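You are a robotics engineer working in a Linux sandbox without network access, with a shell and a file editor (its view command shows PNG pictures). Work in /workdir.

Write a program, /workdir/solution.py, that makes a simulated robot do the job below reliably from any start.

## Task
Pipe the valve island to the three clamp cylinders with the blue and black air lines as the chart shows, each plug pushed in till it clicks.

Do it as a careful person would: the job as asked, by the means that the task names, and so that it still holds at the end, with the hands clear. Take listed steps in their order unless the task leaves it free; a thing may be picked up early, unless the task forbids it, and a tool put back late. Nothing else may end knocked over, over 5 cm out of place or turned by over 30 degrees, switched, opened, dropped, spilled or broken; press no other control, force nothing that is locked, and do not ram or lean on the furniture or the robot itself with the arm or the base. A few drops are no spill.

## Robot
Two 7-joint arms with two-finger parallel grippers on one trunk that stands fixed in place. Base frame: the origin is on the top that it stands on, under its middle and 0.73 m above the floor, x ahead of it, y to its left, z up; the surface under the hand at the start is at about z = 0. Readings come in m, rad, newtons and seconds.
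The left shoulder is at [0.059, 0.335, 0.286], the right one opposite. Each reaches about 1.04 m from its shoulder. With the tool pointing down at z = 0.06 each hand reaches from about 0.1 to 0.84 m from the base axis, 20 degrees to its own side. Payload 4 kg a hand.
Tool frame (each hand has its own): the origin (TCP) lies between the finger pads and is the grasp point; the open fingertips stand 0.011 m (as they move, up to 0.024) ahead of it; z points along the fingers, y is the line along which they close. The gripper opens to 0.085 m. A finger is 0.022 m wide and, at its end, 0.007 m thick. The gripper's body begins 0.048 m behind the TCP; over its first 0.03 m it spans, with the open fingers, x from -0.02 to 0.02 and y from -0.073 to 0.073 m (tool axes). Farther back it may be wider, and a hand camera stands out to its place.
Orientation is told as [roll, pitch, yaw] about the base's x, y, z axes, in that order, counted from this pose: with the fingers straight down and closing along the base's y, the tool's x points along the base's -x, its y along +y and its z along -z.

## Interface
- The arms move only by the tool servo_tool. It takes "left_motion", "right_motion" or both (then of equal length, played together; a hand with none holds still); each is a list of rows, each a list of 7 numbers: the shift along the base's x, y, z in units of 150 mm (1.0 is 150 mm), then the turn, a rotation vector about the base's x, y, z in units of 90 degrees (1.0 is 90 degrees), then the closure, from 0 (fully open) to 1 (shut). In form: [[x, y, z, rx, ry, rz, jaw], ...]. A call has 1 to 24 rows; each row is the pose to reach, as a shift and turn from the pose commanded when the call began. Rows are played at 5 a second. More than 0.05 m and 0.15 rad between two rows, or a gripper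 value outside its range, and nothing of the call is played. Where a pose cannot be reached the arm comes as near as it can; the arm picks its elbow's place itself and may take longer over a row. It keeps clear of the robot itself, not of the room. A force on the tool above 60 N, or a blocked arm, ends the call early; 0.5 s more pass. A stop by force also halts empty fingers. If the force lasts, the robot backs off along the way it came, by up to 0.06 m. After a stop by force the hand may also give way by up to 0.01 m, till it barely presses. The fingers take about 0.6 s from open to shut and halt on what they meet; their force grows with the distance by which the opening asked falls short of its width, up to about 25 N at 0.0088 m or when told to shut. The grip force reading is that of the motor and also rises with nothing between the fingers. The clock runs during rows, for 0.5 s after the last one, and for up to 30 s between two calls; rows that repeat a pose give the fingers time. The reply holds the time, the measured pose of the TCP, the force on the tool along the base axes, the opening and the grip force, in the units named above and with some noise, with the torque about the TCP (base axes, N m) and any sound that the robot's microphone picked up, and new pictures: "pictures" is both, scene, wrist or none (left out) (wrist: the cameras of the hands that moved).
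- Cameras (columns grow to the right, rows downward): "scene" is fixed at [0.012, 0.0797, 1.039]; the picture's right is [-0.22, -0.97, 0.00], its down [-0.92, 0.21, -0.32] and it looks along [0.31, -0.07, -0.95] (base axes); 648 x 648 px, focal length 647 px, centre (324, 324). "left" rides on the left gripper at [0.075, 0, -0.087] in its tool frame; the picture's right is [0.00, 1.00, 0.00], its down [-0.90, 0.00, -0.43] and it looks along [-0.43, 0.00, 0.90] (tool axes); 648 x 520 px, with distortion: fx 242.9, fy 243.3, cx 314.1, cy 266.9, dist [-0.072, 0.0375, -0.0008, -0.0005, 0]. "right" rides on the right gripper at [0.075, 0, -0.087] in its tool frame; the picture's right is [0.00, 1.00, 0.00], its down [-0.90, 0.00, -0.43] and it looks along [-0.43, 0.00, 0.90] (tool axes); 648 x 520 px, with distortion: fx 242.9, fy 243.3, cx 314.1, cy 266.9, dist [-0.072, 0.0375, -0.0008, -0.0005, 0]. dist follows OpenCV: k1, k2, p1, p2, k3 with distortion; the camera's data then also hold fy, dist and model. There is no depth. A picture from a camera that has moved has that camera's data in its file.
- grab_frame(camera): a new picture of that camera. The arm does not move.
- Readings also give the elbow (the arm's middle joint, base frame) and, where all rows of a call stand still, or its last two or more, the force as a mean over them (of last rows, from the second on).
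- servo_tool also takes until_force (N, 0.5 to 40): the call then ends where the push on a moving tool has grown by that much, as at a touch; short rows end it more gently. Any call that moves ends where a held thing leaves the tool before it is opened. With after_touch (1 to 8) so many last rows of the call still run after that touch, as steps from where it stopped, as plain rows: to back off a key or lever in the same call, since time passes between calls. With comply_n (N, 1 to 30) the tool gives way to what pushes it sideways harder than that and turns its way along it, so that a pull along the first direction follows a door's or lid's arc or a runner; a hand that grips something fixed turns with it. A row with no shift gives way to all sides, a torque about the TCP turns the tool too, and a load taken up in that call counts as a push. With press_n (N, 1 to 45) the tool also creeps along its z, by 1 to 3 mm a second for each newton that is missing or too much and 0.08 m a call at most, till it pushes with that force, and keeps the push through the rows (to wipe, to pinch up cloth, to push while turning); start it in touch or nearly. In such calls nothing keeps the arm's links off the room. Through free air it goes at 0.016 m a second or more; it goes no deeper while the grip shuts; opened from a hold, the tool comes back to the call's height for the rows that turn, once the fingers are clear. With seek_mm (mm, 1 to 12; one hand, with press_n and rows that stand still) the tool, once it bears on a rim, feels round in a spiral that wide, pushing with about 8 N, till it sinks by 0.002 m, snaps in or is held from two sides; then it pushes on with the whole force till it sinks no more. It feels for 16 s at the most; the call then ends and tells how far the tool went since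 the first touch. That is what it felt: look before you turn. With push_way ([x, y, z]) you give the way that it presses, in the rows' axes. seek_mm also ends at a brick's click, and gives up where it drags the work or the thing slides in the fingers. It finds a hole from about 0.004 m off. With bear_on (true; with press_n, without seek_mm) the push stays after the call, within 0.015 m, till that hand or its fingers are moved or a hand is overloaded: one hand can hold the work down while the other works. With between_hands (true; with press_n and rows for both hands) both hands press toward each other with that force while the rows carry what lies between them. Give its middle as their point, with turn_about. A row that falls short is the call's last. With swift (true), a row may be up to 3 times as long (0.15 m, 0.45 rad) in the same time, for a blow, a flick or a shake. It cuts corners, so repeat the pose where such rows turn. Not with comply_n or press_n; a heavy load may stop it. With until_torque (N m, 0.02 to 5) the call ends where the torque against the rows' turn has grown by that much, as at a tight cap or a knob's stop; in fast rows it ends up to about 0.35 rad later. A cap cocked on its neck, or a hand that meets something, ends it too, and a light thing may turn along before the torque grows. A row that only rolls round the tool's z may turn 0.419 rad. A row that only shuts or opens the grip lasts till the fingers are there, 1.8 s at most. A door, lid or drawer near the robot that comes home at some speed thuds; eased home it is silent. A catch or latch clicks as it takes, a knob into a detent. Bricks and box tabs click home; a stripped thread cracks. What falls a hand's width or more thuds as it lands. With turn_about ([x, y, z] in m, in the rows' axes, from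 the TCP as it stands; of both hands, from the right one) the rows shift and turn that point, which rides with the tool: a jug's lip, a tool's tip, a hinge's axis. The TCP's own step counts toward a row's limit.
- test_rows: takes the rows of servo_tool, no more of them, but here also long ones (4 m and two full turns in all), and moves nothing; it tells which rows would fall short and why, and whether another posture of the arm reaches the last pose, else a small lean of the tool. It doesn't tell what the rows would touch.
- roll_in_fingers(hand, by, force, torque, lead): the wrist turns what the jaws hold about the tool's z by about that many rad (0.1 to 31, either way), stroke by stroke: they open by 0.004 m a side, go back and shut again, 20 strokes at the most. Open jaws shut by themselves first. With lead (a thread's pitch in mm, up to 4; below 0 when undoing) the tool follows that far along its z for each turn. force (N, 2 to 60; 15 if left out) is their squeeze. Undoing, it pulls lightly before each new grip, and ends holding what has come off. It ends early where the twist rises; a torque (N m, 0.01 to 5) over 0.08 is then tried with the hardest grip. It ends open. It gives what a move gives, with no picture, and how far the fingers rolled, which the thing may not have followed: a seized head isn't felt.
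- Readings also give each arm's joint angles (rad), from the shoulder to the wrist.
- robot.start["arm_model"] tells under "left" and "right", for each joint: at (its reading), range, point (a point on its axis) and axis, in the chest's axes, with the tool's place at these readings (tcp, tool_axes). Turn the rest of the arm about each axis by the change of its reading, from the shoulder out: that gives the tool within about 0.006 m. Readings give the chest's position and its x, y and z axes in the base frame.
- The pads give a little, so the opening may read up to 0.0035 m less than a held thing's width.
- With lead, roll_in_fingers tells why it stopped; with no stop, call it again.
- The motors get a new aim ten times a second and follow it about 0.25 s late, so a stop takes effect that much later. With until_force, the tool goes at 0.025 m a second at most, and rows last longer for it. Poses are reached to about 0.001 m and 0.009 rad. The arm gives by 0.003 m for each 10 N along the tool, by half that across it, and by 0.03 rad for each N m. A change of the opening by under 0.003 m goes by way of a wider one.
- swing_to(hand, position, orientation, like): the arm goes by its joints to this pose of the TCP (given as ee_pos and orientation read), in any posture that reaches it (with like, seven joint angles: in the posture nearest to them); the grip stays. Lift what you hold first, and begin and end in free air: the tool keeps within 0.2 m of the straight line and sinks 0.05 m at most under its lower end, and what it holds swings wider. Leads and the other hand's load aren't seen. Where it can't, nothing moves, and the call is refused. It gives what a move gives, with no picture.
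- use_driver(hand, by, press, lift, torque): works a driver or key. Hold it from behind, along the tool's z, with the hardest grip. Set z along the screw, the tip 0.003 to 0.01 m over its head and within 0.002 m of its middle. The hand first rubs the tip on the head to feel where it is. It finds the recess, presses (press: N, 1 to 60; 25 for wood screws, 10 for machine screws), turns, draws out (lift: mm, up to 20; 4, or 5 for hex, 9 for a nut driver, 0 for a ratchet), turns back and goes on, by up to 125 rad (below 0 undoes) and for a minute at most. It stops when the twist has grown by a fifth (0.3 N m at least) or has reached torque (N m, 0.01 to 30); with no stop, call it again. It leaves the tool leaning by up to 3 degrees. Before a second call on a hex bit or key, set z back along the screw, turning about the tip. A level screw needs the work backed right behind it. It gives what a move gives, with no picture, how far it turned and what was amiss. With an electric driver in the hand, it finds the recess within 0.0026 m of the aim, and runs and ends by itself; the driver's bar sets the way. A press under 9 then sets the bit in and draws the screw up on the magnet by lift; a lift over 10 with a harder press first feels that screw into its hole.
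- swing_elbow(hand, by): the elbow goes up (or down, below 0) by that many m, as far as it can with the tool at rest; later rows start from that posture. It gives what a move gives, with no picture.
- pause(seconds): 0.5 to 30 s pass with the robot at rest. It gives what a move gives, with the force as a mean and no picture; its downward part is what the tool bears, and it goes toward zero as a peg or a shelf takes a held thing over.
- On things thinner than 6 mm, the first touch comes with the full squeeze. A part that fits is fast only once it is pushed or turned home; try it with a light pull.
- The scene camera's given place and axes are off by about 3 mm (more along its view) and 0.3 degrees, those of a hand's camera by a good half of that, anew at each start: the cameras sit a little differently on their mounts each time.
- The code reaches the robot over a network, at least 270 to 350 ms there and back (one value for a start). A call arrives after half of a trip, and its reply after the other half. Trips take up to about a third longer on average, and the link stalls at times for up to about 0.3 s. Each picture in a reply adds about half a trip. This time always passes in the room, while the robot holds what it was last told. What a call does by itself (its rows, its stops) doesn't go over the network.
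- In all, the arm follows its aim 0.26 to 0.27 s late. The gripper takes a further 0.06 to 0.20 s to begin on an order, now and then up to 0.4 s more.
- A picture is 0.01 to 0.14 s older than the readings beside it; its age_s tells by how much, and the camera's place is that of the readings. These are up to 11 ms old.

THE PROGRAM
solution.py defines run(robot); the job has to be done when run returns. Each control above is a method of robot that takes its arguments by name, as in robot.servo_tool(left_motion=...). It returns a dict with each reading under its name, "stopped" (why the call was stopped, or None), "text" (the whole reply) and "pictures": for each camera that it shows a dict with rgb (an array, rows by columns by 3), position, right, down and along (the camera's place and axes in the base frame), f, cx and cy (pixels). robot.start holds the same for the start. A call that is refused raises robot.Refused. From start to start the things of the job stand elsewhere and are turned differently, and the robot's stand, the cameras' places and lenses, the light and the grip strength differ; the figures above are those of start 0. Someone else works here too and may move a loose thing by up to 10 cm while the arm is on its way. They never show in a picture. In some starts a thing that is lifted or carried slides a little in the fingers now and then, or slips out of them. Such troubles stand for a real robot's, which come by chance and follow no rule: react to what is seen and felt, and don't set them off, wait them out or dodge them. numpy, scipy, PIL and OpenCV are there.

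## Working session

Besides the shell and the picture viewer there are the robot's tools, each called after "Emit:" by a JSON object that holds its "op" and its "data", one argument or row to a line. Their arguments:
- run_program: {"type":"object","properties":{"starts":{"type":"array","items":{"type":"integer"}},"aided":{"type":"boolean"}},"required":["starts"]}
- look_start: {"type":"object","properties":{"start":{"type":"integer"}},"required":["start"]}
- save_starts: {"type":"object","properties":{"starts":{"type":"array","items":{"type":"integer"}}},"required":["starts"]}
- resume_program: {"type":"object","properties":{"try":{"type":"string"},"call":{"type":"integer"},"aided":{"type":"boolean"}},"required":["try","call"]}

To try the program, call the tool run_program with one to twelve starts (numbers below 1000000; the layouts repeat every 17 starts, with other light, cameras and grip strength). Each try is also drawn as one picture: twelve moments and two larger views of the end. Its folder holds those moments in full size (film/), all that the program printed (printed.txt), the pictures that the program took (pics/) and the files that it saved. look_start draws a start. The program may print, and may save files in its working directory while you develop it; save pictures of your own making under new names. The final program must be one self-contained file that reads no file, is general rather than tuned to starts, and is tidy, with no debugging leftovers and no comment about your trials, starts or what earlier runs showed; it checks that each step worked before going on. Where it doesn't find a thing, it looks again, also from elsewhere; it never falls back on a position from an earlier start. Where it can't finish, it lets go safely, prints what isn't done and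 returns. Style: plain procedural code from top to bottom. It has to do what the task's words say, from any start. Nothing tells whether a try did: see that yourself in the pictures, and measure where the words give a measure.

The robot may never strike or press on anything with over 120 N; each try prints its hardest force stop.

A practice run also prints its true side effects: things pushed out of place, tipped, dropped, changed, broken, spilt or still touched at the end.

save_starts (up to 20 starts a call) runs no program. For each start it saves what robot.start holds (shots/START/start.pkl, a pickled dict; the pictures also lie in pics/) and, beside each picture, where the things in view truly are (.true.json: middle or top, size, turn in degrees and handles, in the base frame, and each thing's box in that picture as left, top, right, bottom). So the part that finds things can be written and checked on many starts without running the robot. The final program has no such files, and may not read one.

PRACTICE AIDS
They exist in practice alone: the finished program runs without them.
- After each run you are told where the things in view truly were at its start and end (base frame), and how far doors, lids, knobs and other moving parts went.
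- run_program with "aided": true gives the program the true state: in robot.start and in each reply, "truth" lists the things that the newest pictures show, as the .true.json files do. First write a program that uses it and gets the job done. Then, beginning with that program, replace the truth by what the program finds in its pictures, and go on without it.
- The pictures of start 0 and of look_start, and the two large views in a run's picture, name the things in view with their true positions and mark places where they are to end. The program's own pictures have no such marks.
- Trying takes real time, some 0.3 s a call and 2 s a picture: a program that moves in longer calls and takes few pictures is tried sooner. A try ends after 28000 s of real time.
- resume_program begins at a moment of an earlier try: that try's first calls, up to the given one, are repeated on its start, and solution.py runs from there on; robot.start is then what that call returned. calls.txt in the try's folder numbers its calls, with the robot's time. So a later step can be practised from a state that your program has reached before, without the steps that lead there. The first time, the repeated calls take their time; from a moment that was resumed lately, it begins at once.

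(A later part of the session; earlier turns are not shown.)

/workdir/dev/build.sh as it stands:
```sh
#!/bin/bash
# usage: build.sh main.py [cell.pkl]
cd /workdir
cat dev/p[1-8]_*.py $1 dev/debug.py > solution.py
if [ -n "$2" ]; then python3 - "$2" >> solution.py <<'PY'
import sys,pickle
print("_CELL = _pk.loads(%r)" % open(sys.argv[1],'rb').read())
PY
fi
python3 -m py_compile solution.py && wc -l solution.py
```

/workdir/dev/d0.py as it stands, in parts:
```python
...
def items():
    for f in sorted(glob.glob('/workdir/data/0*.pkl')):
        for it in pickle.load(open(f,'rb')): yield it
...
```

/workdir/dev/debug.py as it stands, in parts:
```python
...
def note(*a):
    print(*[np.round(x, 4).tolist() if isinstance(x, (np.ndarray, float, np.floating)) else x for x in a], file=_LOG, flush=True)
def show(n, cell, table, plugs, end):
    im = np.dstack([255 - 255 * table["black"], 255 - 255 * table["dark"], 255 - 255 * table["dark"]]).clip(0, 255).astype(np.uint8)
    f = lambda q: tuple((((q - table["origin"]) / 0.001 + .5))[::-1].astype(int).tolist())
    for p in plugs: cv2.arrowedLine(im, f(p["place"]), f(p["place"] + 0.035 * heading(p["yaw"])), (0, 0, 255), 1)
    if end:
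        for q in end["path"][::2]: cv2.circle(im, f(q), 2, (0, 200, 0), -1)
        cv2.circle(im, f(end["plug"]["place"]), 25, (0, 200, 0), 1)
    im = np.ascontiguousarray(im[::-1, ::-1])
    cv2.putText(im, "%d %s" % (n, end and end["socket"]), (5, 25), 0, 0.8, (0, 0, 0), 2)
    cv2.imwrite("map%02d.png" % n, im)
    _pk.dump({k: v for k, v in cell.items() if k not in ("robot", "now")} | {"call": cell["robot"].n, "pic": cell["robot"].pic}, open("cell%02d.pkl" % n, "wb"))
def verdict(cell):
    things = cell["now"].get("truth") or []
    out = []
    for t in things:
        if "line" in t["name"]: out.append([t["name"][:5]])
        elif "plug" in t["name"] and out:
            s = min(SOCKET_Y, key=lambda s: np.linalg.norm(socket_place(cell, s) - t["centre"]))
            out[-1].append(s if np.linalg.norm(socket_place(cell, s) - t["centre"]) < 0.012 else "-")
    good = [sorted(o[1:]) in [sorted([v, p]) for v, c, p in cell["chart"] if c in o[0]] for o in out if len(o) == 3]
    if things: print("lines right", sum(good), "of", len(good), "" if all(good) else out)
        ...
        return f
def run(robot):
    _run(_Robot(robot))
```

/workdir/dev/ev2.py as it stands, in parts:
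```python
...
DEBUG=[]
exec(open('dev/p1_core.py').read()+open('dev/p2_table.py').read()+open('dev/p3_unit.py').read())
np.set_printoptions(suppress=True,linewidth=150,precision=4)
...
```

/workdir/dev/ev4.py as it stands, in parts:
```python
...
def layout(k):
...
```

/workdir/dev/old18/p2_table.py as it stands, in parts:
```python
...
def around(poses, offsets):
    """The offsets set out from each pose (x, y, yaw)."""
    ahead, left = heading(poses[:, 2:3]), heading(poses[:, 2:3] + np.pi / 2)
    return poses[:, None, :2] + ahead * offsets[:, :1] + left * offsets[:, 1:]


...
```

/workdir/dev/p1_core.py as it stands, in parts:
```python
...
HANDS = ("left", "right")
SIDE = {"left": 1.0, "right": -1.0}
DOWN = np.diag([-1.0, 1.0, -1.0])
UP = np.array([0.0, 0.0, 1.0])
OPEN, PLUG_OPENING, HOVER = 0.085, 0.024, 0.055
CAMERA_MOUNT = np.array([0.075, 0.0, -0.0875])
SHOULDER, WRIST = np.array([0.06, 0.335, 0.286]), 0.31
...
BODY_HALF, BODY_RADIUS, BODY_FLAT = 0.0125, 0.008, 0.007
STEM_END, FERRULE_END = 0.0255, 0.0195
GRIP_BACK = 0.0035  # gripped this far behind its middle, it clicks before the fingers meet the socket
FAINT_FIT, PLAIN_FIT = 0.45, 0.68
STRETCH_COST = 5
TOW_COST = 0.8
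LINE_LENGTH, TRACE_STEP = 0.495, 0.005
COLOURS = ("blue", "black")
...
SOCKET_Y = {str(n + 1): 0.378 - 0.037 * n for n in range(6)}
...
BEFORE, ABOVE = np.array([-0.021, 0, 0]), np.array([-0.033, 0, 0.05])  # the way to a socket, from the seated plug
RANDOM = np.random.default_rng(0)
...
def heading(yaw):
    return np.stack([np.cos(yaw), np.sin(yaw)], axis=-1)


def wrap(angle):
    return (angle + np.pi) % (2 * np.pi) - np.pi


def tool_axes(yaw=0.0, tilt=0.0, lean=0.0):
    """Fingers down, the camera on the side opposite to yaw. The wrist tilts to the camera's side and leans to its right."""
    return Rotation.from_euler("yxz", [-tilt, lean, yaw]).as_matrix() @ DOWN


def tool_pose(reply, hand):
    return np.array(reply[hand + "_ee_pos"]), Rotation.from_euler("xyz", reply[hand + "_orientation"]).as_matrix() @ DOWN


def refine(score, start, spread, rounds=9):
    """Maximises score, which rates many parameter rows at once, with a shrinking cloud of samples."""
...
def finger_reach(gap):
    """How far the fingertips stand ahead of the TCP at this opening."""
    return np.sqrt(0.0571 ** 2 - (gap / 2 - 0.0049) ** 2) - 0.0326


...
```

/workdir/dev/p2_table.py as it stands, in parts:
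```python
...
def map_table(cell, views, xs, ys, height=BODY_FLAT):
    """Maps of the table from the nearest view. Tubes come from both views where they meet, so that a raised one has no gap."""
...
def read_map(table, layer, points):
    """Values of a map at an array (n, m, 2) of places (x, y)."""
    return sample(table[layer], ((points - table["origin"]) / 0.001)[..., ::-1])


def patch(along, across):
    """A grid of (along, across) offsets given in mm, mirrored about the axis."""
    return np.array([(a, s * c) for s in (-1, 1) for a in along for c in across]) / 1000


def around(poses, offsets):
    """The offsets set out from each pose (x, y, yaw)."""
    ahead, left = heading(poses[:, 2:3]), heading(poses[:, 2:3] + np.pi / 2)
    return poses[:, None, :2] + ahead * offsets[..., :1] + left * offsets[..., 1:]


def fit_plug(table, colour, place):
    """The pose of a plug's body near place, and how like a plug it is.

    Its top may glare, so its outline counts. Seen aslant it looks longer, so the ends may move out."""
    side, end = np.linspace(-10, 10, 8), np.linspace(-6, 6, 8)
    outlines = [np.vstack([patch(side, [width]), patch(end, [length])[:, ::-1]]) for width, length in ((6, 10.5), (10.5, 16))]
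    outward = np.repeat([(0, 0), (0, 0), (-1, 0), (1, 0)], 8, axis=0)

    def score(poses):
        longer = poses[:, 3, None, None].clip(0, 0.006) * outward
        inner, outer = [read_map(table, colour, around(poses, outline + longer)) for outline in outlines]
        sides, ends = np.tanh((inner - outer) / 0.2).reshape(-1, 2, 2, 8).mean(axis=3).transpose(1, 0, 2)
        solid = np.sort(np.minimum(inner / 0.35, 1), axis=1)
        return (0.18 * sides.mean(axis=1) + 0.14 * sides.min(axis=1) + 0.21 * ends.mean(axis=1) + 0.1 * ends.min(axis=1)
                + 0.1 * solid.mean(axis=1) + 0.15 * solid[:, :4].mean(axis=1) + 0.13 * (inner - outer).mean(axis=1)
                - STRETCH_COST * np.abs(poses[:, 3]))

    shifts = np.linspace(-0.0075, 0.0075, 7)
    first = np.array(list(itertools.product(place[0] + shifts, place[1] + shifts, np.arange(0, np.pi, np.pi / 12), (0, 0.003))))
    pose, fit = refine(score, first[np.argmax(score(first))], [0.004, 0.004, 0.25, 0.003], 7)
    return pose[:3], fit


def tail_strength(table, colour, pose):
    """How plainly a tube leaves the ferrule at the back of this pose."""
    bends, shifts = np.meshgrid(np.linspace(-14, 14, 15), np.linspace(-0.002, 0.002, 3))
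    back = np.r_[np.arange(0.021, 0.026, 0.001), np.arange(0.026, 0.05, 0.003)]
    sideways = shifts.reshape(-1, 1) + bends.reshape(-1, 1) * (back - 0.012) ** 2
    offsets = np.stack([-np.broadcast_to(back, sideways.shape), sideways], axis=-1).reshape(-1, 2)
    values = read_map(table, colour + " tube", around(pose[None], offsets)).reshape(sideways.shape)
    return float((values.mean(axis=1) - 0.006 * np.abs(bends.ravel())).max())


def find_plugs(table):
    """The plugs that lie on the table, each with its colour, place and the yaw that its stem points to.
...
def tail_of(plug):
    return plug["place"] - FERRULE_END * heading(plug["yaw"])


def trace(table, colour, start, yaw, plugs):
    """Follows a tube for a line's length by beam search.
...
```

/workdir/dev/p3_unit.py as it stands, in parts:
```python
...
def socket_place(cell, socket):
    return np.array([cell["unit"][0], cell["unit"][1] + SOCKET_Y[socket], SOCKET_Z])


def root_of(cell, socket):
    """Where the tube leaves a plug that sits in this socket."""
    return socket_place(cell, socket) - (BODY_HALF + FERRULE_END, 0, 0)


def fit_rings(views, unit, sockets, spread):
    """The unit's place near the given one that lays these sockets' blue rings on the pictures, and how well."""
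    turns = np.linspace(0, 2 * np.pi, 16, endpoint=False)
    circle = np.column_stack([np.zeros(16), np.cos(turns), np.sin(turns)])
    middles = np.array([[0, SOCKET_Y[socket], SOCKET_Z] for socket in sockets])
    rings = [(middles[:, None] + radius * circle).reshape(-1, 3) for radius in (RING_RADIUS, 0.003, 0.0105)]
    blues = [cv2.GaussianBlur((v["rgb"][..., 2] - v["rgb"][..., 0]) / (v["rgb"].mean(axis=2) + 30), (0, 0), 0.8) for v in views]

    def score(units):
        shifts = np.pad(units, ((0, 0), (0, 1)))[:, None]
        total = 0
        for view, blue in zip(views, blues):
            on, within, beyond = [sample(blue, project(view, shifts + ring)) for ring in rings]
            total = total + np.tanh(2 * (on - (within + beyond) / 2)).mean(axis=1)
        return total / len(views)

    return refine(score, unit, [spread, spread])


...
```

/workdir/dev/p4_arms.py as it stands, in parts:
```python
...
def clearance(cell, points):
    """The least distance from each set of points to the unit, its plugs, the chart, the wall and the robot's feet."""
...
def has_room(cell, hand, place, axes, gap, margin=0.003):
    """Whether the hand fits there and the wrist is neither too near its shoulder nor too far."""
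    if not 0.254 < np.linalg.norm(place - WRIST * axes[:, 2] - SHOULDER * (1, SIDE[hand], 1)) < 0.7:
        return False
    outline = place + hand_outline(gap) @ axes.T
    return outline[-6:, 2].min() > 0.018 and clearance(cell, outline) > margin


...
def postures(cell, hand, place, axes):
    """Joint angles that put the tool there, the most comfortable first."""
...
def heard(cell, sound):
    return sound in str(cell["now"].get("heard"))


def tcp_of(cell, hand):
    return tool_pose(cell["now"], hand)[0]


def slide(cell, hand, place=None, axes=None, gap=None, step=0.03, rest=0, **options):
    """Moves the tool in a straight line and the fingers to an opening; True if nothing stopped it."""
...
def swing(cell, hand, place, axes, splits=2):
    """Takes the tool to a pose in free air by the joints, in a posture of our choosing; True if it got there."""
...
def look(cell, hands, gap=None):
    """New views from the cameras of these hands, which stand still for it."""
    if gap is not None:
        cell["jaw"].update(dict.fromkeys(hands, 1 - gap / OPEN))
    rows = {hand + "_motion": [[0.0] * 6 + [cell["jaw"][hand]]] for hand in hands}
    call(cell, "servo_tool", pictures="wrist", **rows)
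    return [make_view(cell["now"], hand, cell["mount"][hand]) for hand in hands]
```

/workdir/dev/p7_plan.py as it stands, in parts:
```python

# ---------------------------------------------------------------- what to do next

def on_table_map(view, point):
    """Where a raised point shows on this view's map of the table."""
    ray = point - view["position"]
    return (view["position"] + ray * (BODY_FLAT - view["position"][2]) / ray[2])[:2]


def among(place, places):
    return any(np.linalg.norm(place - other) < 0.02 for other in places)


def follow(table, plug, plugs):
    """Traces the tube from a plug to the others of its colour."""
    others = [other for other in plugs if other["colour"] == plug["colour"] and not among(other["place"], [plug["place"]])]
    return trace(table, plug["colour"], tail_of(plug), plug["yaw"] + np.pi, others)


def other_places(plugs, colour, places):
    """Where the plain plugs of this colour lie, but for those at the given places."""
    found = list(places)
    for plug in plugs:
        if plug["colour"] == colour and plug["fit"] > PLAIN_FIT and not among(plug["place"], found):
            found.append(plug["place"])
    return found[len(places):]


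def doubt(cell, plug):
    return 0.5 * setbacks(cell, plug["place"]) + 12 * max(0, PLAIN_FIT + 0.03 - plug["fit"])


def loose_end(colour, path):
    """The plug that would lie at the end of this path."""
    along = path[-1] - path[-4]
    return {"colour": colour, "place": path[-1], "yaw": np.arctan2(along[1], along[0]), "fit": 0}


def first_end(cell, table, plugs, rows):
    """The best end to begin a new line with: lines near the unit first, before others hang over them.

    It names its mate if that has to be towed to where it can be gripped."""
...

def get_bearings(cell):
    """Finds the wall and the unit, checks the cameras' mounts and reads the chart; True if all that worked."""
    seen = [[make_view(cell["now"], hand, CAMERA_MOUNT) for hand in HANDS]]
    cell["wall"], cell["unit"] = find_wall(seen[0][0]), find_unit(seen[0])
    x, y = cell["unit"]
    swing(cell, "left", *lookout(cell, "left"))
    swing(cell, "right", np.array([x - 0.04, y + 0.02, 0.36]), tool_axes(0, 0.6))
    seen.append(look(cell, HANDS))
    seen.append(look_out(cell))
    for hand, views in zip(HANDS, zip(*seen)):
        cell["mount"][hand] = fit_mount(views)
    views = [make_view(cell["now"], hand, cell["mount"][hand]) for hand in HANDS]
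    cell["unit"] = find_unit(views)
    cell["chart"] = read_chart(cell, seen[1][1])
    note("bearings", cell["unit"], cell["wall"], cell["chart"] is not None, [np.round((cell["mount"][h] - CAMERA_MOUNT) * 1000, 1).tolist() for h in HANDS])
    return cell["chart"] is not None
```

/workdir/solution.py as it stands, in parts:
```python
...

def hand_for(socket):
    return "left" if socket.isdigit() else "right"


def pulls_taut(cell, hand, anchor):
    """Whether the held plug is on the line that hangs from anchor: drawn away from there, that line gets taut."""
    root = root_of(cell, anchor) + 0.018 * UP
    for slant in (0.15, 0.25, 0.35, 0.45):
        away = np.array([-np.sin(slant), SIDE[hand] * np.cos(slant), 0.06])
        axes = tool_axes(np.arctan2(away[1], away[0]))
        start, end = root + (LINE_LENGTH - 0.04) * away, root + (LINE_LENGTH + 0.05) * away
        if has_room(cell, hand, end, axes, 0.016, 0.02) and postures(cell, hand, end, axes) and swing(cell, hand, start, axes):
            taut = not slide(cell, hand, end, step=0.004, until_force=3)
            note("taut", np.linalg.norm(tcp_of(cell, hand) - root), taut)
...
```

```bash
cd /workdir && python3 - <<'EOF'
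s=open('dev/p2_table.py').read()
a=s.index('def fit_plug'); b=s.index('def tail_strength')
new='''def fit_plug(table, colour, place):
    """The pose of a plug's body near place, and how like a plug it is. Its top may glare, so its outline counts."""
    side, end = np.linspace(-10, 10, 8), np.linspace(-6, 6, 8)
    outlines = [np.vstack([patch(side, [width]), patch(end, [length])[:, ::-1]]) for width, length in ((6, 10.5), (10.5, 16))]

    def score(poses):
        inner, outer = [read_map(table, colour, around(poses, outline)) for outline in outlines]
        sides, ends = np.tanh((inner - outer) / 0.2).reshape(-1, 2, 2, 8).mean(axis=3).transpose(1, 0, 2)
        solid = np.sort(np.minimum(inner / 0.35, 1), axis=1)
        return (0.18 * sides.mean(axis=1) + 0.14 * sides.min(axis=1) + 0.21 * ends.mean(axis=1) + 0.1 * ends.min(axis=1)
                + 0.1 * solid.mean(axis=1) + 0.15 * solid[:, :4].mean(axis=1) + 0.13 * (inner - outer).mean(axis=1))

    shifts = np.linspace(-0.0075, 0.0075, 7)
    first = np.stack(np.meshgrid(place[0] + shifts, place[1] + shifts, np.arange(0, np.pi, np.pi / 12)), axis=-1).reshape(-1, 3)
    return refine(score, first[np.argmax(score(first))], [0.003, 0.003, 0.25], 6)


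'''
s=s[:a]+new+s[b:]
s=s.replace("offsets[..., :1] + left * offsets[..., 1:]","offsets[:, :1] + left * offsets[:, 1:]")
open('dev/p2_table.py','w').write(s)
s=open('dev/p1_core.py').read()
s=s.replace("STRETCH_COST = 5\n","").replace("TOW_COST = 0.8\n","")
s=s.replace('SIDE = {"left": 1.0, "right": -1.0}\n','SIDE, OTHER = {"left": 1.0, "right": -1.0}, {"left": "right", "right": "left"}\n')
open('dev/p1_core.py','w').write(s)
s=open('dev/p3_unit.py').read()
a=s.index('def root_of'); b=s.index('def fit_rings')
s=s[:a]+'''def hand_for(socket):
    return "left" if socket.isdigit() else "right"


def root_of(cell, socket):
    """Where the tube leaves the plug for this socket, whether that sits in it or is still in the hand."""
    if socket not in cell["held"]:
        return socket_place(cell, socket) - (BODY_HALF + FERRULE_END, 0, 0)
    tcp, turn = tool_pose(cell["now"], hand_for(socket))
    return tcp + turn @ (cell["held"][socket]["hold"] + (FERRULE_END, 0, 0))


'''+s[b:]
open('dev/p3_unit.py','w').write(s)
EOF
cat > dev/p5_pick.py <<'EOF'


def is_free(cell, hand):
    return all(hand_for(socket) != hand for socket in cell["held"])


def stand_by(cell, hand, y):
    """Takes a hand to wait in front of the unit, low if it holds a line."""
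    place = np.array([cell["unit"][0] - 0.13, min(y, cell["wall"] - 0.14), 0.36 if is_free(cell, hand) else 0.15])
    if np.linalg.norm(tcp_of(cell, hand) - place) > 0.02:
        swing(cell, hand, place, tool_axes(0.9 * SIDE[hand]))


def make_way(cell, hand, place, axes):
    """Moves the other hand aside if it stands near where this one is to go."""
    inmost = SIDE[hand] * min(SIDE[hand] * place[1], SIDE[hand] * (place[1] - WRIST * axes[1, 2]))
    if SIDE[hand] * (inmost - tcp_of(cell, OTHER[hand])[1]) < 0.22:
        stand_by(cell, OTHER[hand], inmost - 0.26 * SIDE[hand])


def lookout(cell, hand, shift=0.0):
    """The pose from which a hand's camera sees its half of the table."""
    x, y = cell["unit"] + (-0.17, 0.15 + 0.21 * SIDE[hand]) + shift
    return np.array([x, y, 0.32]), tool_axes(0.14 * SIDE[hand])


def look_out(cell, shift=0.0):
    """Takes the free hands to their lookouts, the one that stands aside last, and gives their views."""
    hands = [hand for hand in HANDS if is_free(cell, hand)]
    for hand in sorted(hands, key=lambda h: SIDE[h] * (tcp_of(cell, h)[1] - cell["unit"][1] - 0.15)):
        place, axes = lookout(cell, hand, shift)
        make_way(cell, hand, place, axes)
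        if np.linalg.norm(tcp_of(cell, hand) - place) > 0.005 and not swing(cell, hand, place, axes):
            slide(cell, hand, tcp_of(cell, hand) + 0.06 * UP)
            swing(cell, hand, place, axes)
    return look(cell, hands, OPEN)


# ---------------------------------------------------------------- picking and placing

def plug_grip(plug, tilt=0.0, lean=0.0):
    """The TCP and the tool's axes that put a lying plug between the pads, the fingertips just off the table."""
    axes = tool_axes(plug["yaw"], tilt, lean)
    ahead, _, up = (tool_axes(plug["yaw"], 0, lean) @ DOWN).T
    height = 0.001 + 0.011 * abs(axes[2, 0]) + 0.0155 * abs(axes[2, 1])
    tips = np.r_[plug["place"], BODY_FLAT] + (0.005 * np.sin(tilt) - GRIP_BACK) * ahead + (height - BODY_FLAT) / up[2] * up
    return tips - finger_reach(0.016) * axes[:, 2], axes


def grip_options(cell, hand, plug, margin=0.003):
    """Yields (awkwardness, tilt, lean) for the grips on a lying plug that this hand has room for, the easiest first.

    Leaning grips hold less well, and one that tilts towards the stem can't be brought to a socket."""
    across = plug["place"][1] - cell["unit"][1]
    if (across > -0.02 if hand == "left" else across < 0.28) and clearance(cell, np.r_[plug["place"], 0][None]) > 0.022 + margin:
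        slants = itertools.product(np.radians(range(-40, 41, 5)), np.radians(range(-20, 21, 5)))
        for cost, tilt, lean in sorted((abs(t) + 2.5 * abs(l) + 0.7 * (t < -0.1), t, l) for t, l in slants):
            place, axes = plug_grip(plug, tilt, lean)
            if all(has_room(cell, hand, place + rise * UP, axes, PLUG_OPENING, margin) for rise in (0, HOVER)):
                yield cost, tilt, lean


def awkwardness(cell, hand, plug, margin=0.003):
    return next(grip_options(cell, hand, plug, margin), [np.inf])[0]


def clutter(table, plug, across=(12, 15, 18)):
    """How much lies this many mm beside a plug, where the fingers go down."""
    beside = read_map(table, "dark", around(np.r_[plug["place"], plug["yaw"]][None], patch(range(-15, 13, 3), across)))
    return float((beside - 0.15).clip(0).mean())


def among(place, places):
    return any(np.linalg.norm(place - other) < 0.02 for other in places)


def setbacks(cell, place, radius=0.03):
    """How often something was tried in vain at this place."""
    return sum(np.linalg.norm(place - earlier) < radius for earlier in cell["setbacks"])


def doubt(plug):
    return 5 * max(0, PLAIN_FIT + 0.04 - plug["fit"])


def let_go(cell, hand):
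    """Opens the fingers and draws them up off the plug."""
    slide(cell, hand, gap=PLUG_OPENING + 0.002)
    tcp, turn = tool_pose(cell["now"], hand)
    slide(cell, hand, tcp + 0.08 * (UP - turn[2, 1] * turn[:, 1]))


def holds_plug(cell, hand):
    return 0.0125 < cell["now"][hand + "_finger_gap"] < 0.0185


def hover_over(cell, hand, plug):
    """Takes the hand over a plug, slanted for its easiest grip; True if it got there."""
    for _, tilt, lean in itertools.islice(grip_options(cell, hand, plug), 12):
        place, axes = plug_grip(plug, tilt, lean)
        if postures(cell, hand, place, axes):
            note("hover", hand, plug["place"], round(np.degrees(plug["yaw"])), "tilt", round(np.degrees(tilt)), "lean", round(np.degrees(lean)))
            make_way(cell, hand, place, axes)
            return swing(cell, hand, place + HOVER * UP, axes)
    return False


def unlikeness(plug, other):
    return np.linalg.norm(plug["place"] - other["place"]) / 0.02 + abs(wrap(plug["yaw"] - other["yaw"]))


def look_closely(cell, hand, plug):
    """The plug as seen from just above it; None if it isn't there."""
    (x, y), views = plug["place"], look(cell, [hand], PLUG_OPENING)
    table = map_table(cell, views, (x - 0.09, x + 0.09), (y - 0.09, y + 0.09))
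    near = [p for p in find_plugs(table) if p["colour"] == plug["colour"] and unlikeness(p, plug) + 4 * doubt(p) < 4]
    note("close look", [(np.round((p["place"] - plug["place"]) * 1000, 1).tolist(), round(np.degrees(wrap(p["yaw"] - plug["yaw"]))), round(p["fit"], 2), round(clutter(table, p), 3)) for p in near])
    if not near:
        return None
    plug, camera = min(near, key=lambda p: unlikeness(p, plug) + 4 * doubt(p)), views[0]["position"]
    slant = (plug["place"] - camera[:2]) @ heading(plug["yaw"]) / camera[2]  # seen aslant, the ferrule hides part of the body
    return dict(plug, place=plug["place"] - 0.003 * slant * abs(slant) * heading(plug["yaw"]))


def pick_plug(cell, hand, plug):
    """Takes a plug from the table with its stem pointing away from the camera.

    Gives the grip: its tilt, the plug's place in the tool frame, and where and how it was taken. None if that failed."""
    cell["setbacks"].append(plug["place"])
    for _ in range(2):
        expected, plug = plug, hover_over(cell, hand, plug) and look_closely(cell, hand, plug)
        if not plug or unlikeness(plug, expected) < 1:
            break
    option = plug and next(grip_options(cell, hand, plug), None)
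    if not option:
        return None
    place, axes = plug_grip(plug, *option[1:])
    if np.abs(axes - tool_pose(cell["now"], hand)[1]).max() > 0.15:
        swing(cell, hand, place + HOVER * UP, axes)
    if slide(cell, hand, place + 0.014 * UP, axes) and not slide(cell, hand, place, step=0.004, until_force=9):
        slide(cell, hand, tcp_of(cell, hand) + 0.001 * UP)
    if np.linalg.norm(tcp_of(cell, hand) - place) < 0.0055 and slide(cell, hand, gap=0) and holds_plug(cell, hand):
        tcp, turn = tool_pose(cell["now"], hand)
        hold = (np.r_[plug["place"], BODY_FLAT] - tcp) @ turn * (1, 0, 1)
        note("grip", round(np.degrees(option[1])), round(np.degrees(option[2])), "hold", hold * 1000, "off", (tcp - place) * 1000, cell["now"][hand + "_finger_gap"])
        slide(cell, hand, tcp + 0.07 * UP, step=0.02)
        if holds_plug(cell, hand):
            return {"tilt": option[1], "hold": hold, "plug": plug, "taken": (tcp, turn)}
    note("pick failed", (tcp_of(cell, hand) - place) * 1000, cell["now"][hand + "_finger_gap"])
    let_go(cell, hand)
    return None


def lay_down(cell, hand, place, axes):
    make_way(cell, hand, place, axes)
    if holds_plug(cell, hand) and swing(cell, hand, place + HOVER * UP, axes):
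        slide(cell, hand, place + 0.002 * UP, step=0.01, until_force=9)
    let_go(cell, hand)


def beyond_line(cell, anchor, place):
    """How far this place on the table lies outside the reach of a line that hangs from anchor."""
    return np.linalg.norm(np.r_[place, BODY_FLAT] - root_of(cell, anchor)) - LINE_LENGTH - FERRULE_END


def bare_spot(cell, hand, grip, anchor):
    """A bare spot within the line's reach where this hand can lay its plug and grip it afresh and upright."""
    spots = [(np.inf, grip["plug"])]
    for x, aside in itertools.product(np.arange(0.12, cell["unit"][0] - 0.08, 0.02), np.arange(0, 0.4, 0.02)):
        spot = dict(grip["plug"], place=np.array([x, cell["unit"][1] + 0.15 + SIDE[hand] * aside]), yaw=1.3 * SIDE[hand])
        if (anchor is None or beyond_line(cell, anchor, spot["place"]) < -0.06) and all(
                has_room(cell, hand, *plug_grip(spot, tilt), PLUG_OPENING, 0.015) for tilt in (grip["tilt"], 0, -0.05, 0.05)):
            spots.append((0.5 * x - aside + 0.1 * setbacks(cell, spot["place"]) + 10 * clutter(cell["table"], spot, range(0, 28, 3)), spot))
    return min(spots, key=lambda spot: spot[0])[1]


def tow(cell, table, hand, mate):
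    """Draws the held end of a line away so that its far plug slides to where the other hand can grip it.

    Gives that plug as it should lie then. A low pull along the line disturbs the other lines least."""
    goals, span = [], LINE_LENGTH + 2 * FERRULE_END
    for pull, askew in itertools.product((0.04, 0.07, 0.1, 0.14, 0.2, 0.28), np.arange(-1.8, 1.81, 0.15)):
        yaw = askew - SIDE[hand] * np.pi / 2
        spot = dict(mate, place=mate["place"] - pull * heading(yaw), yaw=yaw, fit=FAINT_FIT)
        cost = (4 * pull + awkwardness(cell, OTHER[hand], spot, 0.015) + 0.5 * setbacks(cell, spot["place"], 0.05)
                + 3 * clutter(table, spot, range(9, 28, 3)))
        for rise in np.arange(0.15, 1.3, 0.15) if cost < np.inf else []:
            goal = np.r_[spot["place"] - span * np.cos(rise) * heading(yaw), 0.025 + span * np.sin(rise)]
            goals.append((cost + 2 * np.linalg.norm(goal - tcp_of(cell, hand)), goal, spot))
    for cost, goal, spot in sorted(goals, key=lambda goal: goal[0]):
        axes, way = tool_axes(spot["yaw"] + np.pi), goal - np.r_[mate["place"], 0.025]
        start = goal - way * (1 - (span - 0.04) / np.linalg.norm(way))
        if all(has_room(cell, hand, p, axes, 0.016, 0.02) for p in (start, goal)) and postures(cell, hand, goal, axes):
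            note("tow", mate["place"], "to", spot["place"], round(np.degrees(spot["yaw"])), "cost", cost, "hand", start, goal)
            make_way(cell, hand, start, axes)
            if swing(cell, hand, start, axes):
                slide(cell, hand, goal, step=0.008, until_force=4)
                slide(cell, hand, tcp_of(cell, hand) - 0.05 * way / np.linalg.norm(way))
            return spot
    return mate
EOF
cat > dev/p6_plug.py <<'EOF'


def pulls_taut(cell, hand, anchor):
    """Whether the held plug is on the line that hangs from anchor: drawn away from there, that line gets taut."""
    root = root_of(cell, anchor) + 0.018 * UP
    ways = [np.array([-np.sin(slant), SIDE[hand] * np.cos(slant), 0.06]) for slant in np.arange(-0.5, 0.51, 0.1)]
    for away in sorted(ways, key=lambda way: way @ (root - tcp_of(cell, hand))):
        axes = tool_axes(np.arctan2(away[1], away[0]))
        start, end = root + (LINE_LENGTH - 0.04) * away, root + (LINE_LENGTH + 0.05) * away
        if (end[0] < cell["unit"][0] - 0.1 and all(has_room(cell, hand, p, axes, 0.016, 0.02) for p in (start, end))
                and postures(cell, hand, end, axes) and swing(cell, hand, start, axes)):
            taut = not slide(cell, hand, end, step=0.004, until_force=3)
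            note("taut", np.linalg.norm(tcp_of(cell, hand) - root), taut)
            slide(cell, hand, start)
            return taut
    return None


def gather(cell):
    """Brings two hands that hold the ends of a line in front of its sockets, without drawing the line taut."""
    middle = np.mean([socket_place(cell, socket)[1] for socket in cell["held"]])
    for hand in 2 * sorted(HANDS, key=lambda h: SIDE[h] * (middle - tcp_of(cell, h)[1])):
        other = SIDE[hand] * tcp_of(cell, OTHER[hand])[1]
        stand_by(cell, hand, SIDE[hand] * np.clip(SIDE[hand] * middle + 0.16, other + 0.28, other + 0.4))


# ---------------------------------------------------------------- plugging in

def seated_pose(cell, socket, grip):
    """The TCP and axes with which this grip holds its plug home in a socket, rolled as little as room allows; or None."""
    for roll in sorted(np.arange(-0.75, 0.76, 0.15), key=abs):
        axes = tool_axes(0, grip["tilt"], roll)
        home = socket_place(cell, socket) - (BODY_HALF, 0, 0) - axes @ grip["hold"]
        if all(has_room(cell, hand_for(socket), home + shift, axes, PLUG_OPENING, 0.001)
               for shift in ((-0.004, 0, 0), BEFORE, ABOVE)) and postures(cell, hand_for(socket), home + BEFORE, axes):
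            note("seat", socket, "tilt", round(np.degrees(grip["tilt"])), "roll", round(np.degrees(roll)))
            return home, axes
    return None


def line_up(cell, hand, place, axes):
    """Brings the TCP to within a hair of this place across the sockets' axis."""
    for _ in range(3):
        if np.abs(tcp_of(cell, hand) - place)[1:].max() > 0.0007:
            slide(cell, hand, place, axes)


def push(cell, hand):
    """Pushes the held plug ahead till it is stopped; True if it clicked."""
    slide(cell, hand, tcp_of(cell, hand) + (0.03, 0, 0), step=0.002, until_force=18)
    return heard(cell, "snap")


def grip_seated(cell, hand, home, axes):
    """Takes a fresh grip, well back, on a plug that sits in its socket; True if one is there."""
    slide(cell, hand, gap=PLUG_OPENING)
    slide(cell, hand, home - (0.0055, 0, 0), axes, step=0.02)
    slide(cell, hand, gap=0)
    return holds_plug(cell, hand)


def plug_in(cell, socket, grip):
    """Puts the held plug into a socket; True if it clicked. If not, the hand backs off with it.

    A stem that meets the rim is felt round for the hole only if a fresh grip has been tried before."""
    hand, pose = hand_for(socket), seated_pose(cell, socket, grip)
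    if pose is None:
        return False
    home, axes = pose
    make_way(cell, hand, home, axes)
    if not (swing(cell, hand, home + ABOVE, axes) and holds_plug(cell, hand)):
        return False
    slide(cell, hand, home + BEFORE, axes, step=0.02)
    unit, fit = fit_rings(look(cell, [hand]), cell["unit"], [socket], 0.005)
    note("ring", (unit - cell["unit"]) * 1000, fit)
    if fit > 0.4:
        home[1] += unit[1] - cell["unit"][1]
        cell["unit"][1] = unit[1]
    line_up(cell, hand, home + BEFORE, axes)
    slide(cell, hand, tcp_of(cell, hand) + (0.016, 0, 0), step=0.001, until_force=5)
    note("entry", (tcp_of(cell, hand) - home) * 1000, cell["now"][hand + "_ft_force"])
    clicked = heard(cell, "snap")
    if not clicked and holds_plug(cell, hand) and tcp_of(cell, hand)[0] > home[0] - 0.009:
        clicked = push(cell, hand)
        note("depth", (tcp_of(cell, hand) - home) * 1000, clicked)
    if not clicked and holds_plug(cell, hand) and tcp_of(cell, hand)[0] < home[0] - 0.005 and socket in cell["missed"]:
        slide(cell, hand, press_n=16, seek_mm=5, push_way=[1, 0, 0])
        clicked = heard(cell, "snap")
        note("seek depth", (tcp_of(cell, hand) - home) * 1000, clicked)
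    for _ in range(2):
        if not clicked and holds_plug(cell, hand) and tcp_of(cell, hand)[0] > home[0] - 0.005:
            clicked = grip_seated(cell, hand, home, axes) and push(cell, hand)
            note("home depth", (tcp_of(cell, hand) - home) * 1000, clicked)
    if not clicked:
        cell["missed"].add(socket)
        slide(cell, hand, home + BEFORE, step=0.01)
        slide(cell, hand, home + ABOVE)
    return clicked


def reach_for_seated(cell, socket):
    """Grips the plug in a socket and gives that grip; None, and the socket counts as free, if the fingers find none."""
    hand, hold = hand_for(socket), np.array([-GRIP_BACK, 0, 0.0185])
    cell["plugged"].remove(socket)
    home = socket_place(cell, socket) - (BODY_HALF, 0, 0) - DOWN @ hold
    make_way(cell, hand, home, DOWN)
    if not swing(cell, hand, home + (-0.0055, 0, 0.07), DOWN):
        cell["plugged"].add(socket)
        return None
    plug = dict(cell["expected"][socket], place=root_of(cell, socket)[:2] - (0.06, 0), yaw=0.0, sure=False)
    if grip_seated(cell, hand, home, DOWN):
        return {"tilt": 0.0, "hold": hold - (0.0055, 0, 0), "plug": plug}
    cell["expected"][socket] = plug
    let_go(cell, hand)
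    return None


def check_sockets(cell):
    """Feels for each fitted plug and pushes it home again, and notes the sockets that are empty."""
    cell["popped"] = False
    for socket in sorted(cell["plugged"], key=SOCKET_Y.get):
        if reach_for_seated(cell, socket):
            push(cell, hand_for(socket))
            cell["plugged"].add(socket)
            let_go(cell, hand_for(socket))


def unplug(cell, socket):
    """Draws the plug out of a socket again and keeps it in the hand."""
    hand, grip, popped = hand_for(socket), reach_for_seated(cell, socket), cell["popped"]
    if grip:
        slide(cell, hand, tcp_of(cell, hand) + BEFORE, step=0.004)
        slide(cell, hand, tcp_of(cell, hand) + ABOVE - BEFORE)
        cell["held"][socket], cell["popped"] = grip, popped
EOF
python3 - <<'EOF'
old=open('/workdir/dev/old18/p7_plan.py').read()
bear=old[old.index('def get_bearings'):]
new='''

# ---------------------------------------------------------------- what to do next

def on_table_map(view, point):
    """Where a raised point shows on this view's map of the table."""
    ray = point - view["position"]
    return (view["position"] + ray * (BODY_FLAT - view["position"][2]) / ray[2])[:2]


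def survey(cell):
    """Maps the table with the free hands' cameras, from a little elsewhere after a setback, and finds the loose plugs."""
    (x, y), views = cell["unit"], look_out(cell, RANDOM.uniform(-0.04, 0.04, 2) * (cell["idle"] > 3))
    table = map_table(cell, views, (0.07, x + 0.1), (y - 0.5, cell["wall"]))
    if not cell["held"]:
        cell["table"] = table
    fixed = [on_table_map(view, root_of(cell, socket) + (0.012, 0, 0)) for view in views for socket in [*cell["plugged"], *cell["held"]]]
    return views, table, [plug for plug in find_plugs(table) if not among(plug["place"], fixed)]


def follow(table, plug, plugs):
    """Traces the tube from a plug to the others of its colour."""
    others = [other for other in plugs if other["colour"] == plug["colour"] and not among(other["place"], [plug["place"]])]
    return trace(table, plug["colour"], tail_of(plug), plug["yaw"] + np.pi, others)


def loose_end(colour, path):
    """The plug that would lie at the end of this path."""
    along = path[-1] - path[-4]
    return {"colour": colour, "place": path[-1], "yaw": np.arctan2(along[1], along[0]), "fit": FAINT_FIT}


def begin_line(cell):
    """Picks up one end of a loose line: lines near the unit first, before others hang over them."""
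    _, table, plugs = survey(cell)
    rows = sorted((row for row in cell["chart"] if row[0] not in cell["plugged"]), key=lambda row: SOCKET_Y[row[2]] - SOCKET_Y[row[0]])
    options = []
    for plug in plugs:
        row = next((row for row in rows if row[1] == plug["colour"]), None)
        if row is None:
            continue
        (score, path, found), *rest = follow(table, plug, plugs)
        mate = found or loose_end(plug["colour"], path)
        rival = max([s for s, _, other in rest if other and not among(other["place"], [mate["place"]])], default=-99)
        mate = dict(mate, sure=bool(found) and score > -22 and score > rival + 8)
        for socket, far_socket in ((row[0], row[2]), (row[2], row[0])):
            own, later = awkwardness(cell, hand_for(socket), plug), awkwardness(cell, hand_for(far_socket), mate)
            crosswise = SIDE[hand_for(socket)] * (plug["place"][1] - mate["place"][1]) < 0
            cost = (-4 * (path[:, 0].mean() + path[[0, -1], 0].max()) + 0.2 * own + 0.1 * min(later, 1.5) + crosswise + doubt(plug)
                    + 0.5 * setbacks(cell, plug["place"]) + 2 * clutter(table, plug) + 0.03 * max(0, -score - 20))
            options.append((cost, socket, far_socket, plug, mate, path, (round(own, 2), round(later, 2), round(score), round(rival))))
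    options.sort(key=lambda option: option[0])
    note("first end", [(round(float(o[0]), 2), o[1], np.round(o[3]["place"], 3).tolist(), round(o[3]["fit"], 2), o[6]) for o in options[:3]])
    show(cell, table, plugs, options and options[0][3], options and options[0][5])
    if not options:
        return
    _, socket, far_socket, plug, mate, *_ = options[0]
    grip = pick_plug(cell, hand_for(socket), plug)
    if grip:
        ends = [plug["place"], mate["place"]]
        cell["others"] = [other["place"] for other in plugs if other["fit"] > PLAIN_FIT and not among(other["place"], ends)]
        cell["held"][socket], cell["expected"][socket] = grip, grip["plug"]
        cell["expected"][far_socket] = dict(mate, sure=mate["sure"] and among(grip["plug"]["place"], ends))


def find_mate(cell, anchor, socket):
    """The table's map, and the likeliest loose end of the line that hangs from anchor."""
    expected, (views, table, plugs) = cell["expected"][socket], survey(cell)
    guesses = [dict(expected, fit=FAINT_FIT)]
    if anchor in cell["plugged"]:
        root = on_table_map(views[HANDS.index(hand_for(anchor))], root_of(cell, anchor))
        guesses.append(loose_end(expected["colour"], trace(table, expected["colour"], root, np.pi, [])[0][1]))
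    options = []
    for plug in [plug for plug in plugs if plug["colour"] == expected["colour"]] + guesses:
        score, path, mate = follow(table, plug, plugs)[0]
        cost = (among(plug["place"], cell["others"]) + 4 * min(np.linalg.norm(plug["place"] - expected["place"]), 0.25)
                + 0.03 * bool(mate) * max(0, score + 35) + doubt(plug) + 0.3 * setbacks(cell, plug["place"])
                + 2 * sum(among(plug["place"], [place]) for place in cell["strangers"])
                + 3 * (beyond_line(cell, anchor, plug["place"]) > 0.04))
        options.append((cost, plug, path, round(score)))
    options.sort(key=lambda option: option[0])
    note("second end", anchor, socket, expected["sure"], "near", expected["place"], [(round(float(o[0]), 2), np.round(o[1]["place"], 3).tolist(), round(o[1]["fit"], 2), o[3]) for o in options[:3]])
    show(cell, table, plugs, options[0][1], options[0][2])
    return table, options[0][1]


def fetch_mate(cell, anchor, socket):
    """Picks up the loose end of the line that hangs from anchor, or tows it clear if it can't be gripped where it lies."""
    hand, expected = hand_for(socket), cell["expected"][socket]
    table, plug = find_mate(cell, anchor, socket)
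    if awkwardness(cell, hand, plug) == np.inf or setbacks(cell, plug["place"]) > 1:
        note("stuck", anchor)
        cell["setbacks"].append(plug["place"])
        if anchor in cell["plugged"]:
            unplug(cell, anchor)
        if anchor in cell["held"]:
            cell["expected"][socket] = dict(tow(cell, table, OTHER[hand], plug), sure=False)
        return
    grip = pick_plug(cell, hand, plug)
    if grip is None:
        return
    loose = [s for valve, colour, cylinder in cell["chart"] for s in (valve, cylinder)
             if colour == plug["colour"] and s not in cell["plugged"] and s not in cell["held"]]
    sure = len(loose) == 1 or (expected["sure"] and among(grip["plug"]["place"], [expected["place"]]))
    if sure or pulls_taut(cell, hand, anchor) is not False:
        cell["held"][socket] = grip
    else:
        cell["strangers"] += [grip["plug"]["place"]] * (holds_plug(cell, hand) and (anchor in cell["plugged"] or holds_plug(cell, OTHER[hand])))
        lay_down(cell, hand, *grip["taken"])


def seat(cell, socket, anchor):
    """Plugs a held end in. One that doesn't go in is laid on a bare spot, to be gripped afresh."""
    hand, grip = hand_for(socket), cell["held"][socket]
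    if anchor in cell["held"]:
        gather(cell)
    if plug_in(cell, socket, grip):
        cell["plugged"].add(socket)
        cell["setbacks"], cell["strangers"] = [], []
        let_go(cell, hand)
    elif holds_plug(cell, hand):
        spot = bare_spot(cell, hand, grip, anchor)
        note("lay down", spot["place"])
        lay_down(cell, hand, *plug_grip(spot, grip["tilt"]))
        cell["expected"][socket] = dict(spot, sure=True)
    else:
        return
    del cell["held"][socket]


def note_slips(cell):
    """Expects a plug that has left the fingers on the table below them."""
    for socket in [socket for socket in cell["held"] if not holds_plug(cell, hand_for(socket))]:
        note("slipped", socket)
        place = np.minimum(tcp_of(cell, hand_for(socket))[:2], (cell["unit"][0] - 0.05, 1))
        cell["expected"][socket] = dict(cell["held"].pop(socket)["plug"], place=place, sure=False)
        let_go(cell, hand_for(socket))


def take_step(cell):
    """Does what comes next: both ends of a line are taken in hand, then one after the other is plugged in."""
    if cell["popped"] and not cell["held"]:
        check_sockets(cell)
    partner = {a: b for valve, _, cylinder in cell["chart"] for a, b in ((valve, cylinder), (cylinder, valve))}
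    anchors = [s for s in cell["held"] or sorted(cell["plugged"]) if partner[s] not in cell["plugged"] and partner[s] not in cell["held"]]
    if anchors:
        fetch_mate(cell, anchors[0], partner[anchors[0]])
    elif cell["held"]:
        socket = min(cell["held"])
        seat(cell, socket, partner[socket])
    else:
        begin_line(cell)
    note_slips(cell)


'''
open('/workdir/dev/p7_plan.py','w').write(new+bear)
open('/workdir/dev/main.py','w').write('''

def run(robot):
    cell = {"robot": robot, "now": robot.start, "arms": robot.start.get("arm_model"), "jaw": dict.fromkeys(HANDS, 0.0),
            "mount": dict.fromkeys(HANDS, CAMERA_MOUNT), "plugged": set(), "held": {}, "expected": {}, "missed": set(),
            "popped": False, "setbacks": [], "strangers": [], "others": [], "idle": 0}
    if "_CELL" in globals():
        cell.update(_CELL)
    elif not get_bearings(cell):
        return
    for n in range(80):
        if (len(cell["plugged"]) == 12 and not cell["popped"]) or cell["idle"] > 12:
            break
        count = len(cell["plugged"])
        checkpoint(n, cell)
        take_step(cell)
        cell["idle"] = 0 if len(cell["plugged"]) > count else cell["idle"] + 1
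        note("=== step", n, "plugged", len(cell["plugged"]), "held", list(cell["held"]))
    checkpoint(n, cell)
    for socket in list(cell["held"]):
        lay_down(cell, hand_for(socket), *plug_grip(bare_spot(cell, hand_for(socket), cell["held"][socket], None), cell["held"].pop(socket)["tilt"]))
    show(cell, *survey(cell)[1:], None, None)
    print("plugged", len(cell["plugged"]), "steps", n)
    verdict(cell)
''')
s=open('/workdir/dev/debug.py').read()
a=s.index('def show'); b=s.index('def verdict')
s=s[:a]+'''_STEP = [0]
def checkpoint(n, cell):
    _STEP[0] = n
    _pk.dump({k: v for k, v in cell.items() if k not in ("robot", "now", "table")} | {"call": cell["robot"].n, "pic": cell["robot"].pic}, open("cell%02d.pkl" % n, "wb"))
def show(cell, table, plugs, plug, path):
    im = np.dstack([255 - 255 * table["black"], 255 - 255 * table["dark"], 255 - 255 * table["dark"]]).clip(0, 255).astype(np.uint8)
    f = lambda q: tuple((((q - table["origin"]) / 0.001 + .5))[::-1].astype(int).tolist())
    for p in plugs: cv2.arrowedLine(im, f(p["place"]), f(p["place"] + 0.035 * heading(p["yaw"])), (0, 0, 255) if p["fit"] > PLAIN_FIT else (0, 190, 255), 1)
    if plug:
        for q in path[::2]: cv2.circle(im, f(q), 2, (0, 200, 0), -1)
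        cv2.circle(im, f(plug["place"]), 25, (0, 200, 0), 1)
    im = np.ascontiguousarray(im[::-1, ::-1])
    cv2.putText(im, "%d %s" % (_STEP[0], list(cell["held"])), (5, 25), 0, 0.8, (0, 0, 0), 2)
    cv2.imwrite("map%02d.png" % _STEP[0], im)
    note("survey call", cell["robot"].n)
'''+s[b:]
open('/workdir/dev/debug.py','w').write(s)
EOF
dev/build.sh dev/main.py; cat dev/brief.sh; grep -n "rows, key\|sorted(rows" dev/old18/p7_plan.py
```

```text
1114 solution.py
#!/bin/bash
# the notes of a try without the calls
grep -v "^  #" runs/$1/log.txt | grep -v "^unit fits\|^close look \[(\|^ring" | sed 's/np.float64//g' | cut -c1-${2:-200}
101:    return table, plugs, first_end(cell, table, plugs, sorted(rows, key=lambda row: SOCKET_Y[row[0]] - SOCKET_Y[row[2]]))
```

```bash
cd /workdir && sed -i 's/key=lambda row: SOCKET_Y\[row\[2\]\] - SOCKET_Y\[row\[0\]\])/key=lambda row: SOCKET_Y[row[0]] - SOCKET_Y[row[2]])/' dev/p7_plan.py && sed -i 's/unlikeness(p, plug) + 4 \* doubt(p) < 4\]/unlikeness(p, plug) + 4 * doubt(p) < 3.5]/' dev/p5_pick.py && dev/build.sh dev/main.py && python3 -m pyflakes solution.py 2>/dev/null | head; cat > dev/ev10.py <<'EOF'
exec(open('/workdir/dev/ev4.py').read().split("if __name__")[0])
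import builtins
for k in range(17):
    cell,plugs=layout(k); cell.update(held={},setbacks=[])
    table={'origin':np.array([0,-1.]),'dark':np.zeros((600,2000),np.float32)}
    for p in plugs:
        hand='left' if p['yaw']>0 else 'right'
        a=awkwardness(cell,hand,p)
        if a>0.6:
            mates=[q for q in plugs if q['colour']==p['colour'] and 0.47<np.linalg.norm(q['place']-p['place'])<0.535]
            print(k,hand,round(a,2),p['place'].round(3),round(np.degrees(p['yaw'])),'d',round(cell['unit'][0]-p['place'][0],3),[m['place'].round(2).tolist() for m in mates])
            if a==np.inf and mates:
                now=dict(cell['now']); now[OTHER[hand]+'_ee_pos']=np.r_[mates[0]['place'],0.095]; cell['now']=now
                swing=lambda *a:False; make_way=lambda *a:None
                t=time.time(); tow(cell,table,OTHER[hand],p); print('   ',round(time.time()-t,1))
EOF
python3 dev/ev10.py
```

```text
1114 solution.py
0 right 1.13 [ 0.156 -0.352] -98 d 0.32 [[0.23, 0.17]]
0 right 0.65 [ 0.438 -0.186] -90 d 0.038 [[0.32, 0.32], [0.23, 0.27]]
1 right inf [ 0.467 -0.21 ] -64 d 0.009 [[0.29, 0.28]]
tow [0.4672, -0.2102] to [0.4194, -0.1589] -47 cost 0.9086 hand [0.1569, 0.1229, 0.2169] [0.0917, 0.1929, 0.2573]
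    0.2
2 right 1.13 [ 0.177 -0.363] -93 d 0.299 [[0.21, 0.16]]
2 right 0.65 [ 0.445 -0.243] -89 d 0.031 [[0.21, 0.16], [0.44, 0.28]]
3 left 0.74 [0.219 0.37 ] 91 d 0.257 [[0.28, -0.15]]
3 right 0.87 [ 0.454 -0.181] -91 d 0.022 [[0.46, 0.35]]
4 left 0.96 [0.455 0.21 ] 78 d 0.021 [[0.35, -0.3]]
4 right inf [ 0.455 -0.086] -91 d 0.021 [[0.46, 0.44]]
tow [0.4551, -0.0855] to [0.4116, 0.0045] -64 cost 1.1482 hand [0.2471, 0.3451, 0.1487] [0.1897, 0.4639, 0.1828]
    0.2
5 left 0.65 [0.443 0.104] 111 d 0.033 [[0.45, -0.4]]
6 left 0.87 [0.211 0.368] 86 d 0.215 [[0.18, -0.16]]
6 left 1.35 [0.158 0.338] 87 d 0.268 [[0.13, -0.19]]
6 left 0.65 [0.391 0.228] 92 d 0.035 [[0.13, -0.19], [0.41, -0.3]]
7 left 0.7 [0.142 0.29 ] 88 d 0.284 [[0.13, -0.24]]
7 left 0.87 [0.201 0.345] 91 d 0.225 [[0.21, -0.18]]
7 left 0.65 [0.398 0.164] 90 d 0.028 [[0.13, -0.24], [0.39, -0.36]]
8 right 0.87 [ 0.186 -0.407] -98 d 0.24 [[0.2, 0.1]]
8 right 0.61 [ 0.158 -0.283] -99 d 0.268 [[0.24, 0.24], [0.18, 0.2]]
8 right 0.61 [ 0.242 -0.319] -85 d 0.184 [[0.18, 0.2], [0.32, 0.15]]
8 right inf [ 0.41  -0.221] -81 d 0.016 [[0.35, 0.3]]
tow [0.41, -0.2206] to [0.3535, -0.138] -56 cost 1.1682 hand [0.186, 0.1069, 0.3193] [0.1329, 0.1844, 0.389]
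    0.2
9 right 1.13 [ 0.174 -0.349] -93 d 0.302 [[0.2, 0.18]]
10 left 0.65 [0.45  0.258] 81 d 0.026 [[0.35, -0.26]]
11 left 0.74 [0.133 0.175] 63 d 0.293 [[0.17, -0.32]]
11 right 0.7 [ 0.169 -0.322] -92 d 0.257 [[0.13, 0.18]]
12 right 0.7 [ 0.195 -0.325] -85 d 0.281 [[0.15, 0.2]]
12 left 0.87 [0.454 0.093] 81 d 0.022 [[0.38, -0.43]]
14 right 0.87 [ 0.198 -0.379] -97 d 0.278 [[0.28, 0.14]]
14 left inf [0.464 0.094] 90 d 0.012 [[0.46, -0.43]]
tow [0.464, 0.0945] to [0.4031, -0.0316] 64 cost 1.1636 hand [0.2552, -0.3378, 0.1415] [0.1812, -0.4909, 0.1828]
    0.2
15 left 0.61 [0.218 0.299] 86 d 0.258 [[0.18, -0.23], [0.36, -0.21]]
16 right 0.61 [ 0.18  -0.299] -92 d 0.296 [[0.2, 0.23]]
16 left 0.92 [0.163 0.333] 95 d 0.313 [[0.26, -0.18]]
16 right 0.61 [ 0.234 -0.345] -97 d 0.242 [[0.31, 0.18]]
16 left inf [0.462 0.207] 69 d 0.014 [[0.34, -0.3]]
tow [0.4617, 0.2069] to [0.414, 0.1557] 47 cost 0.9816 hand [0.1717, -0.1043, 0.2761] [0.1135, -0.1668, 0.3265]
    0.2
16 right 0.87 [ 0.45  -0.228] -85 d 0.026 [[0.41, 0.3]]
```

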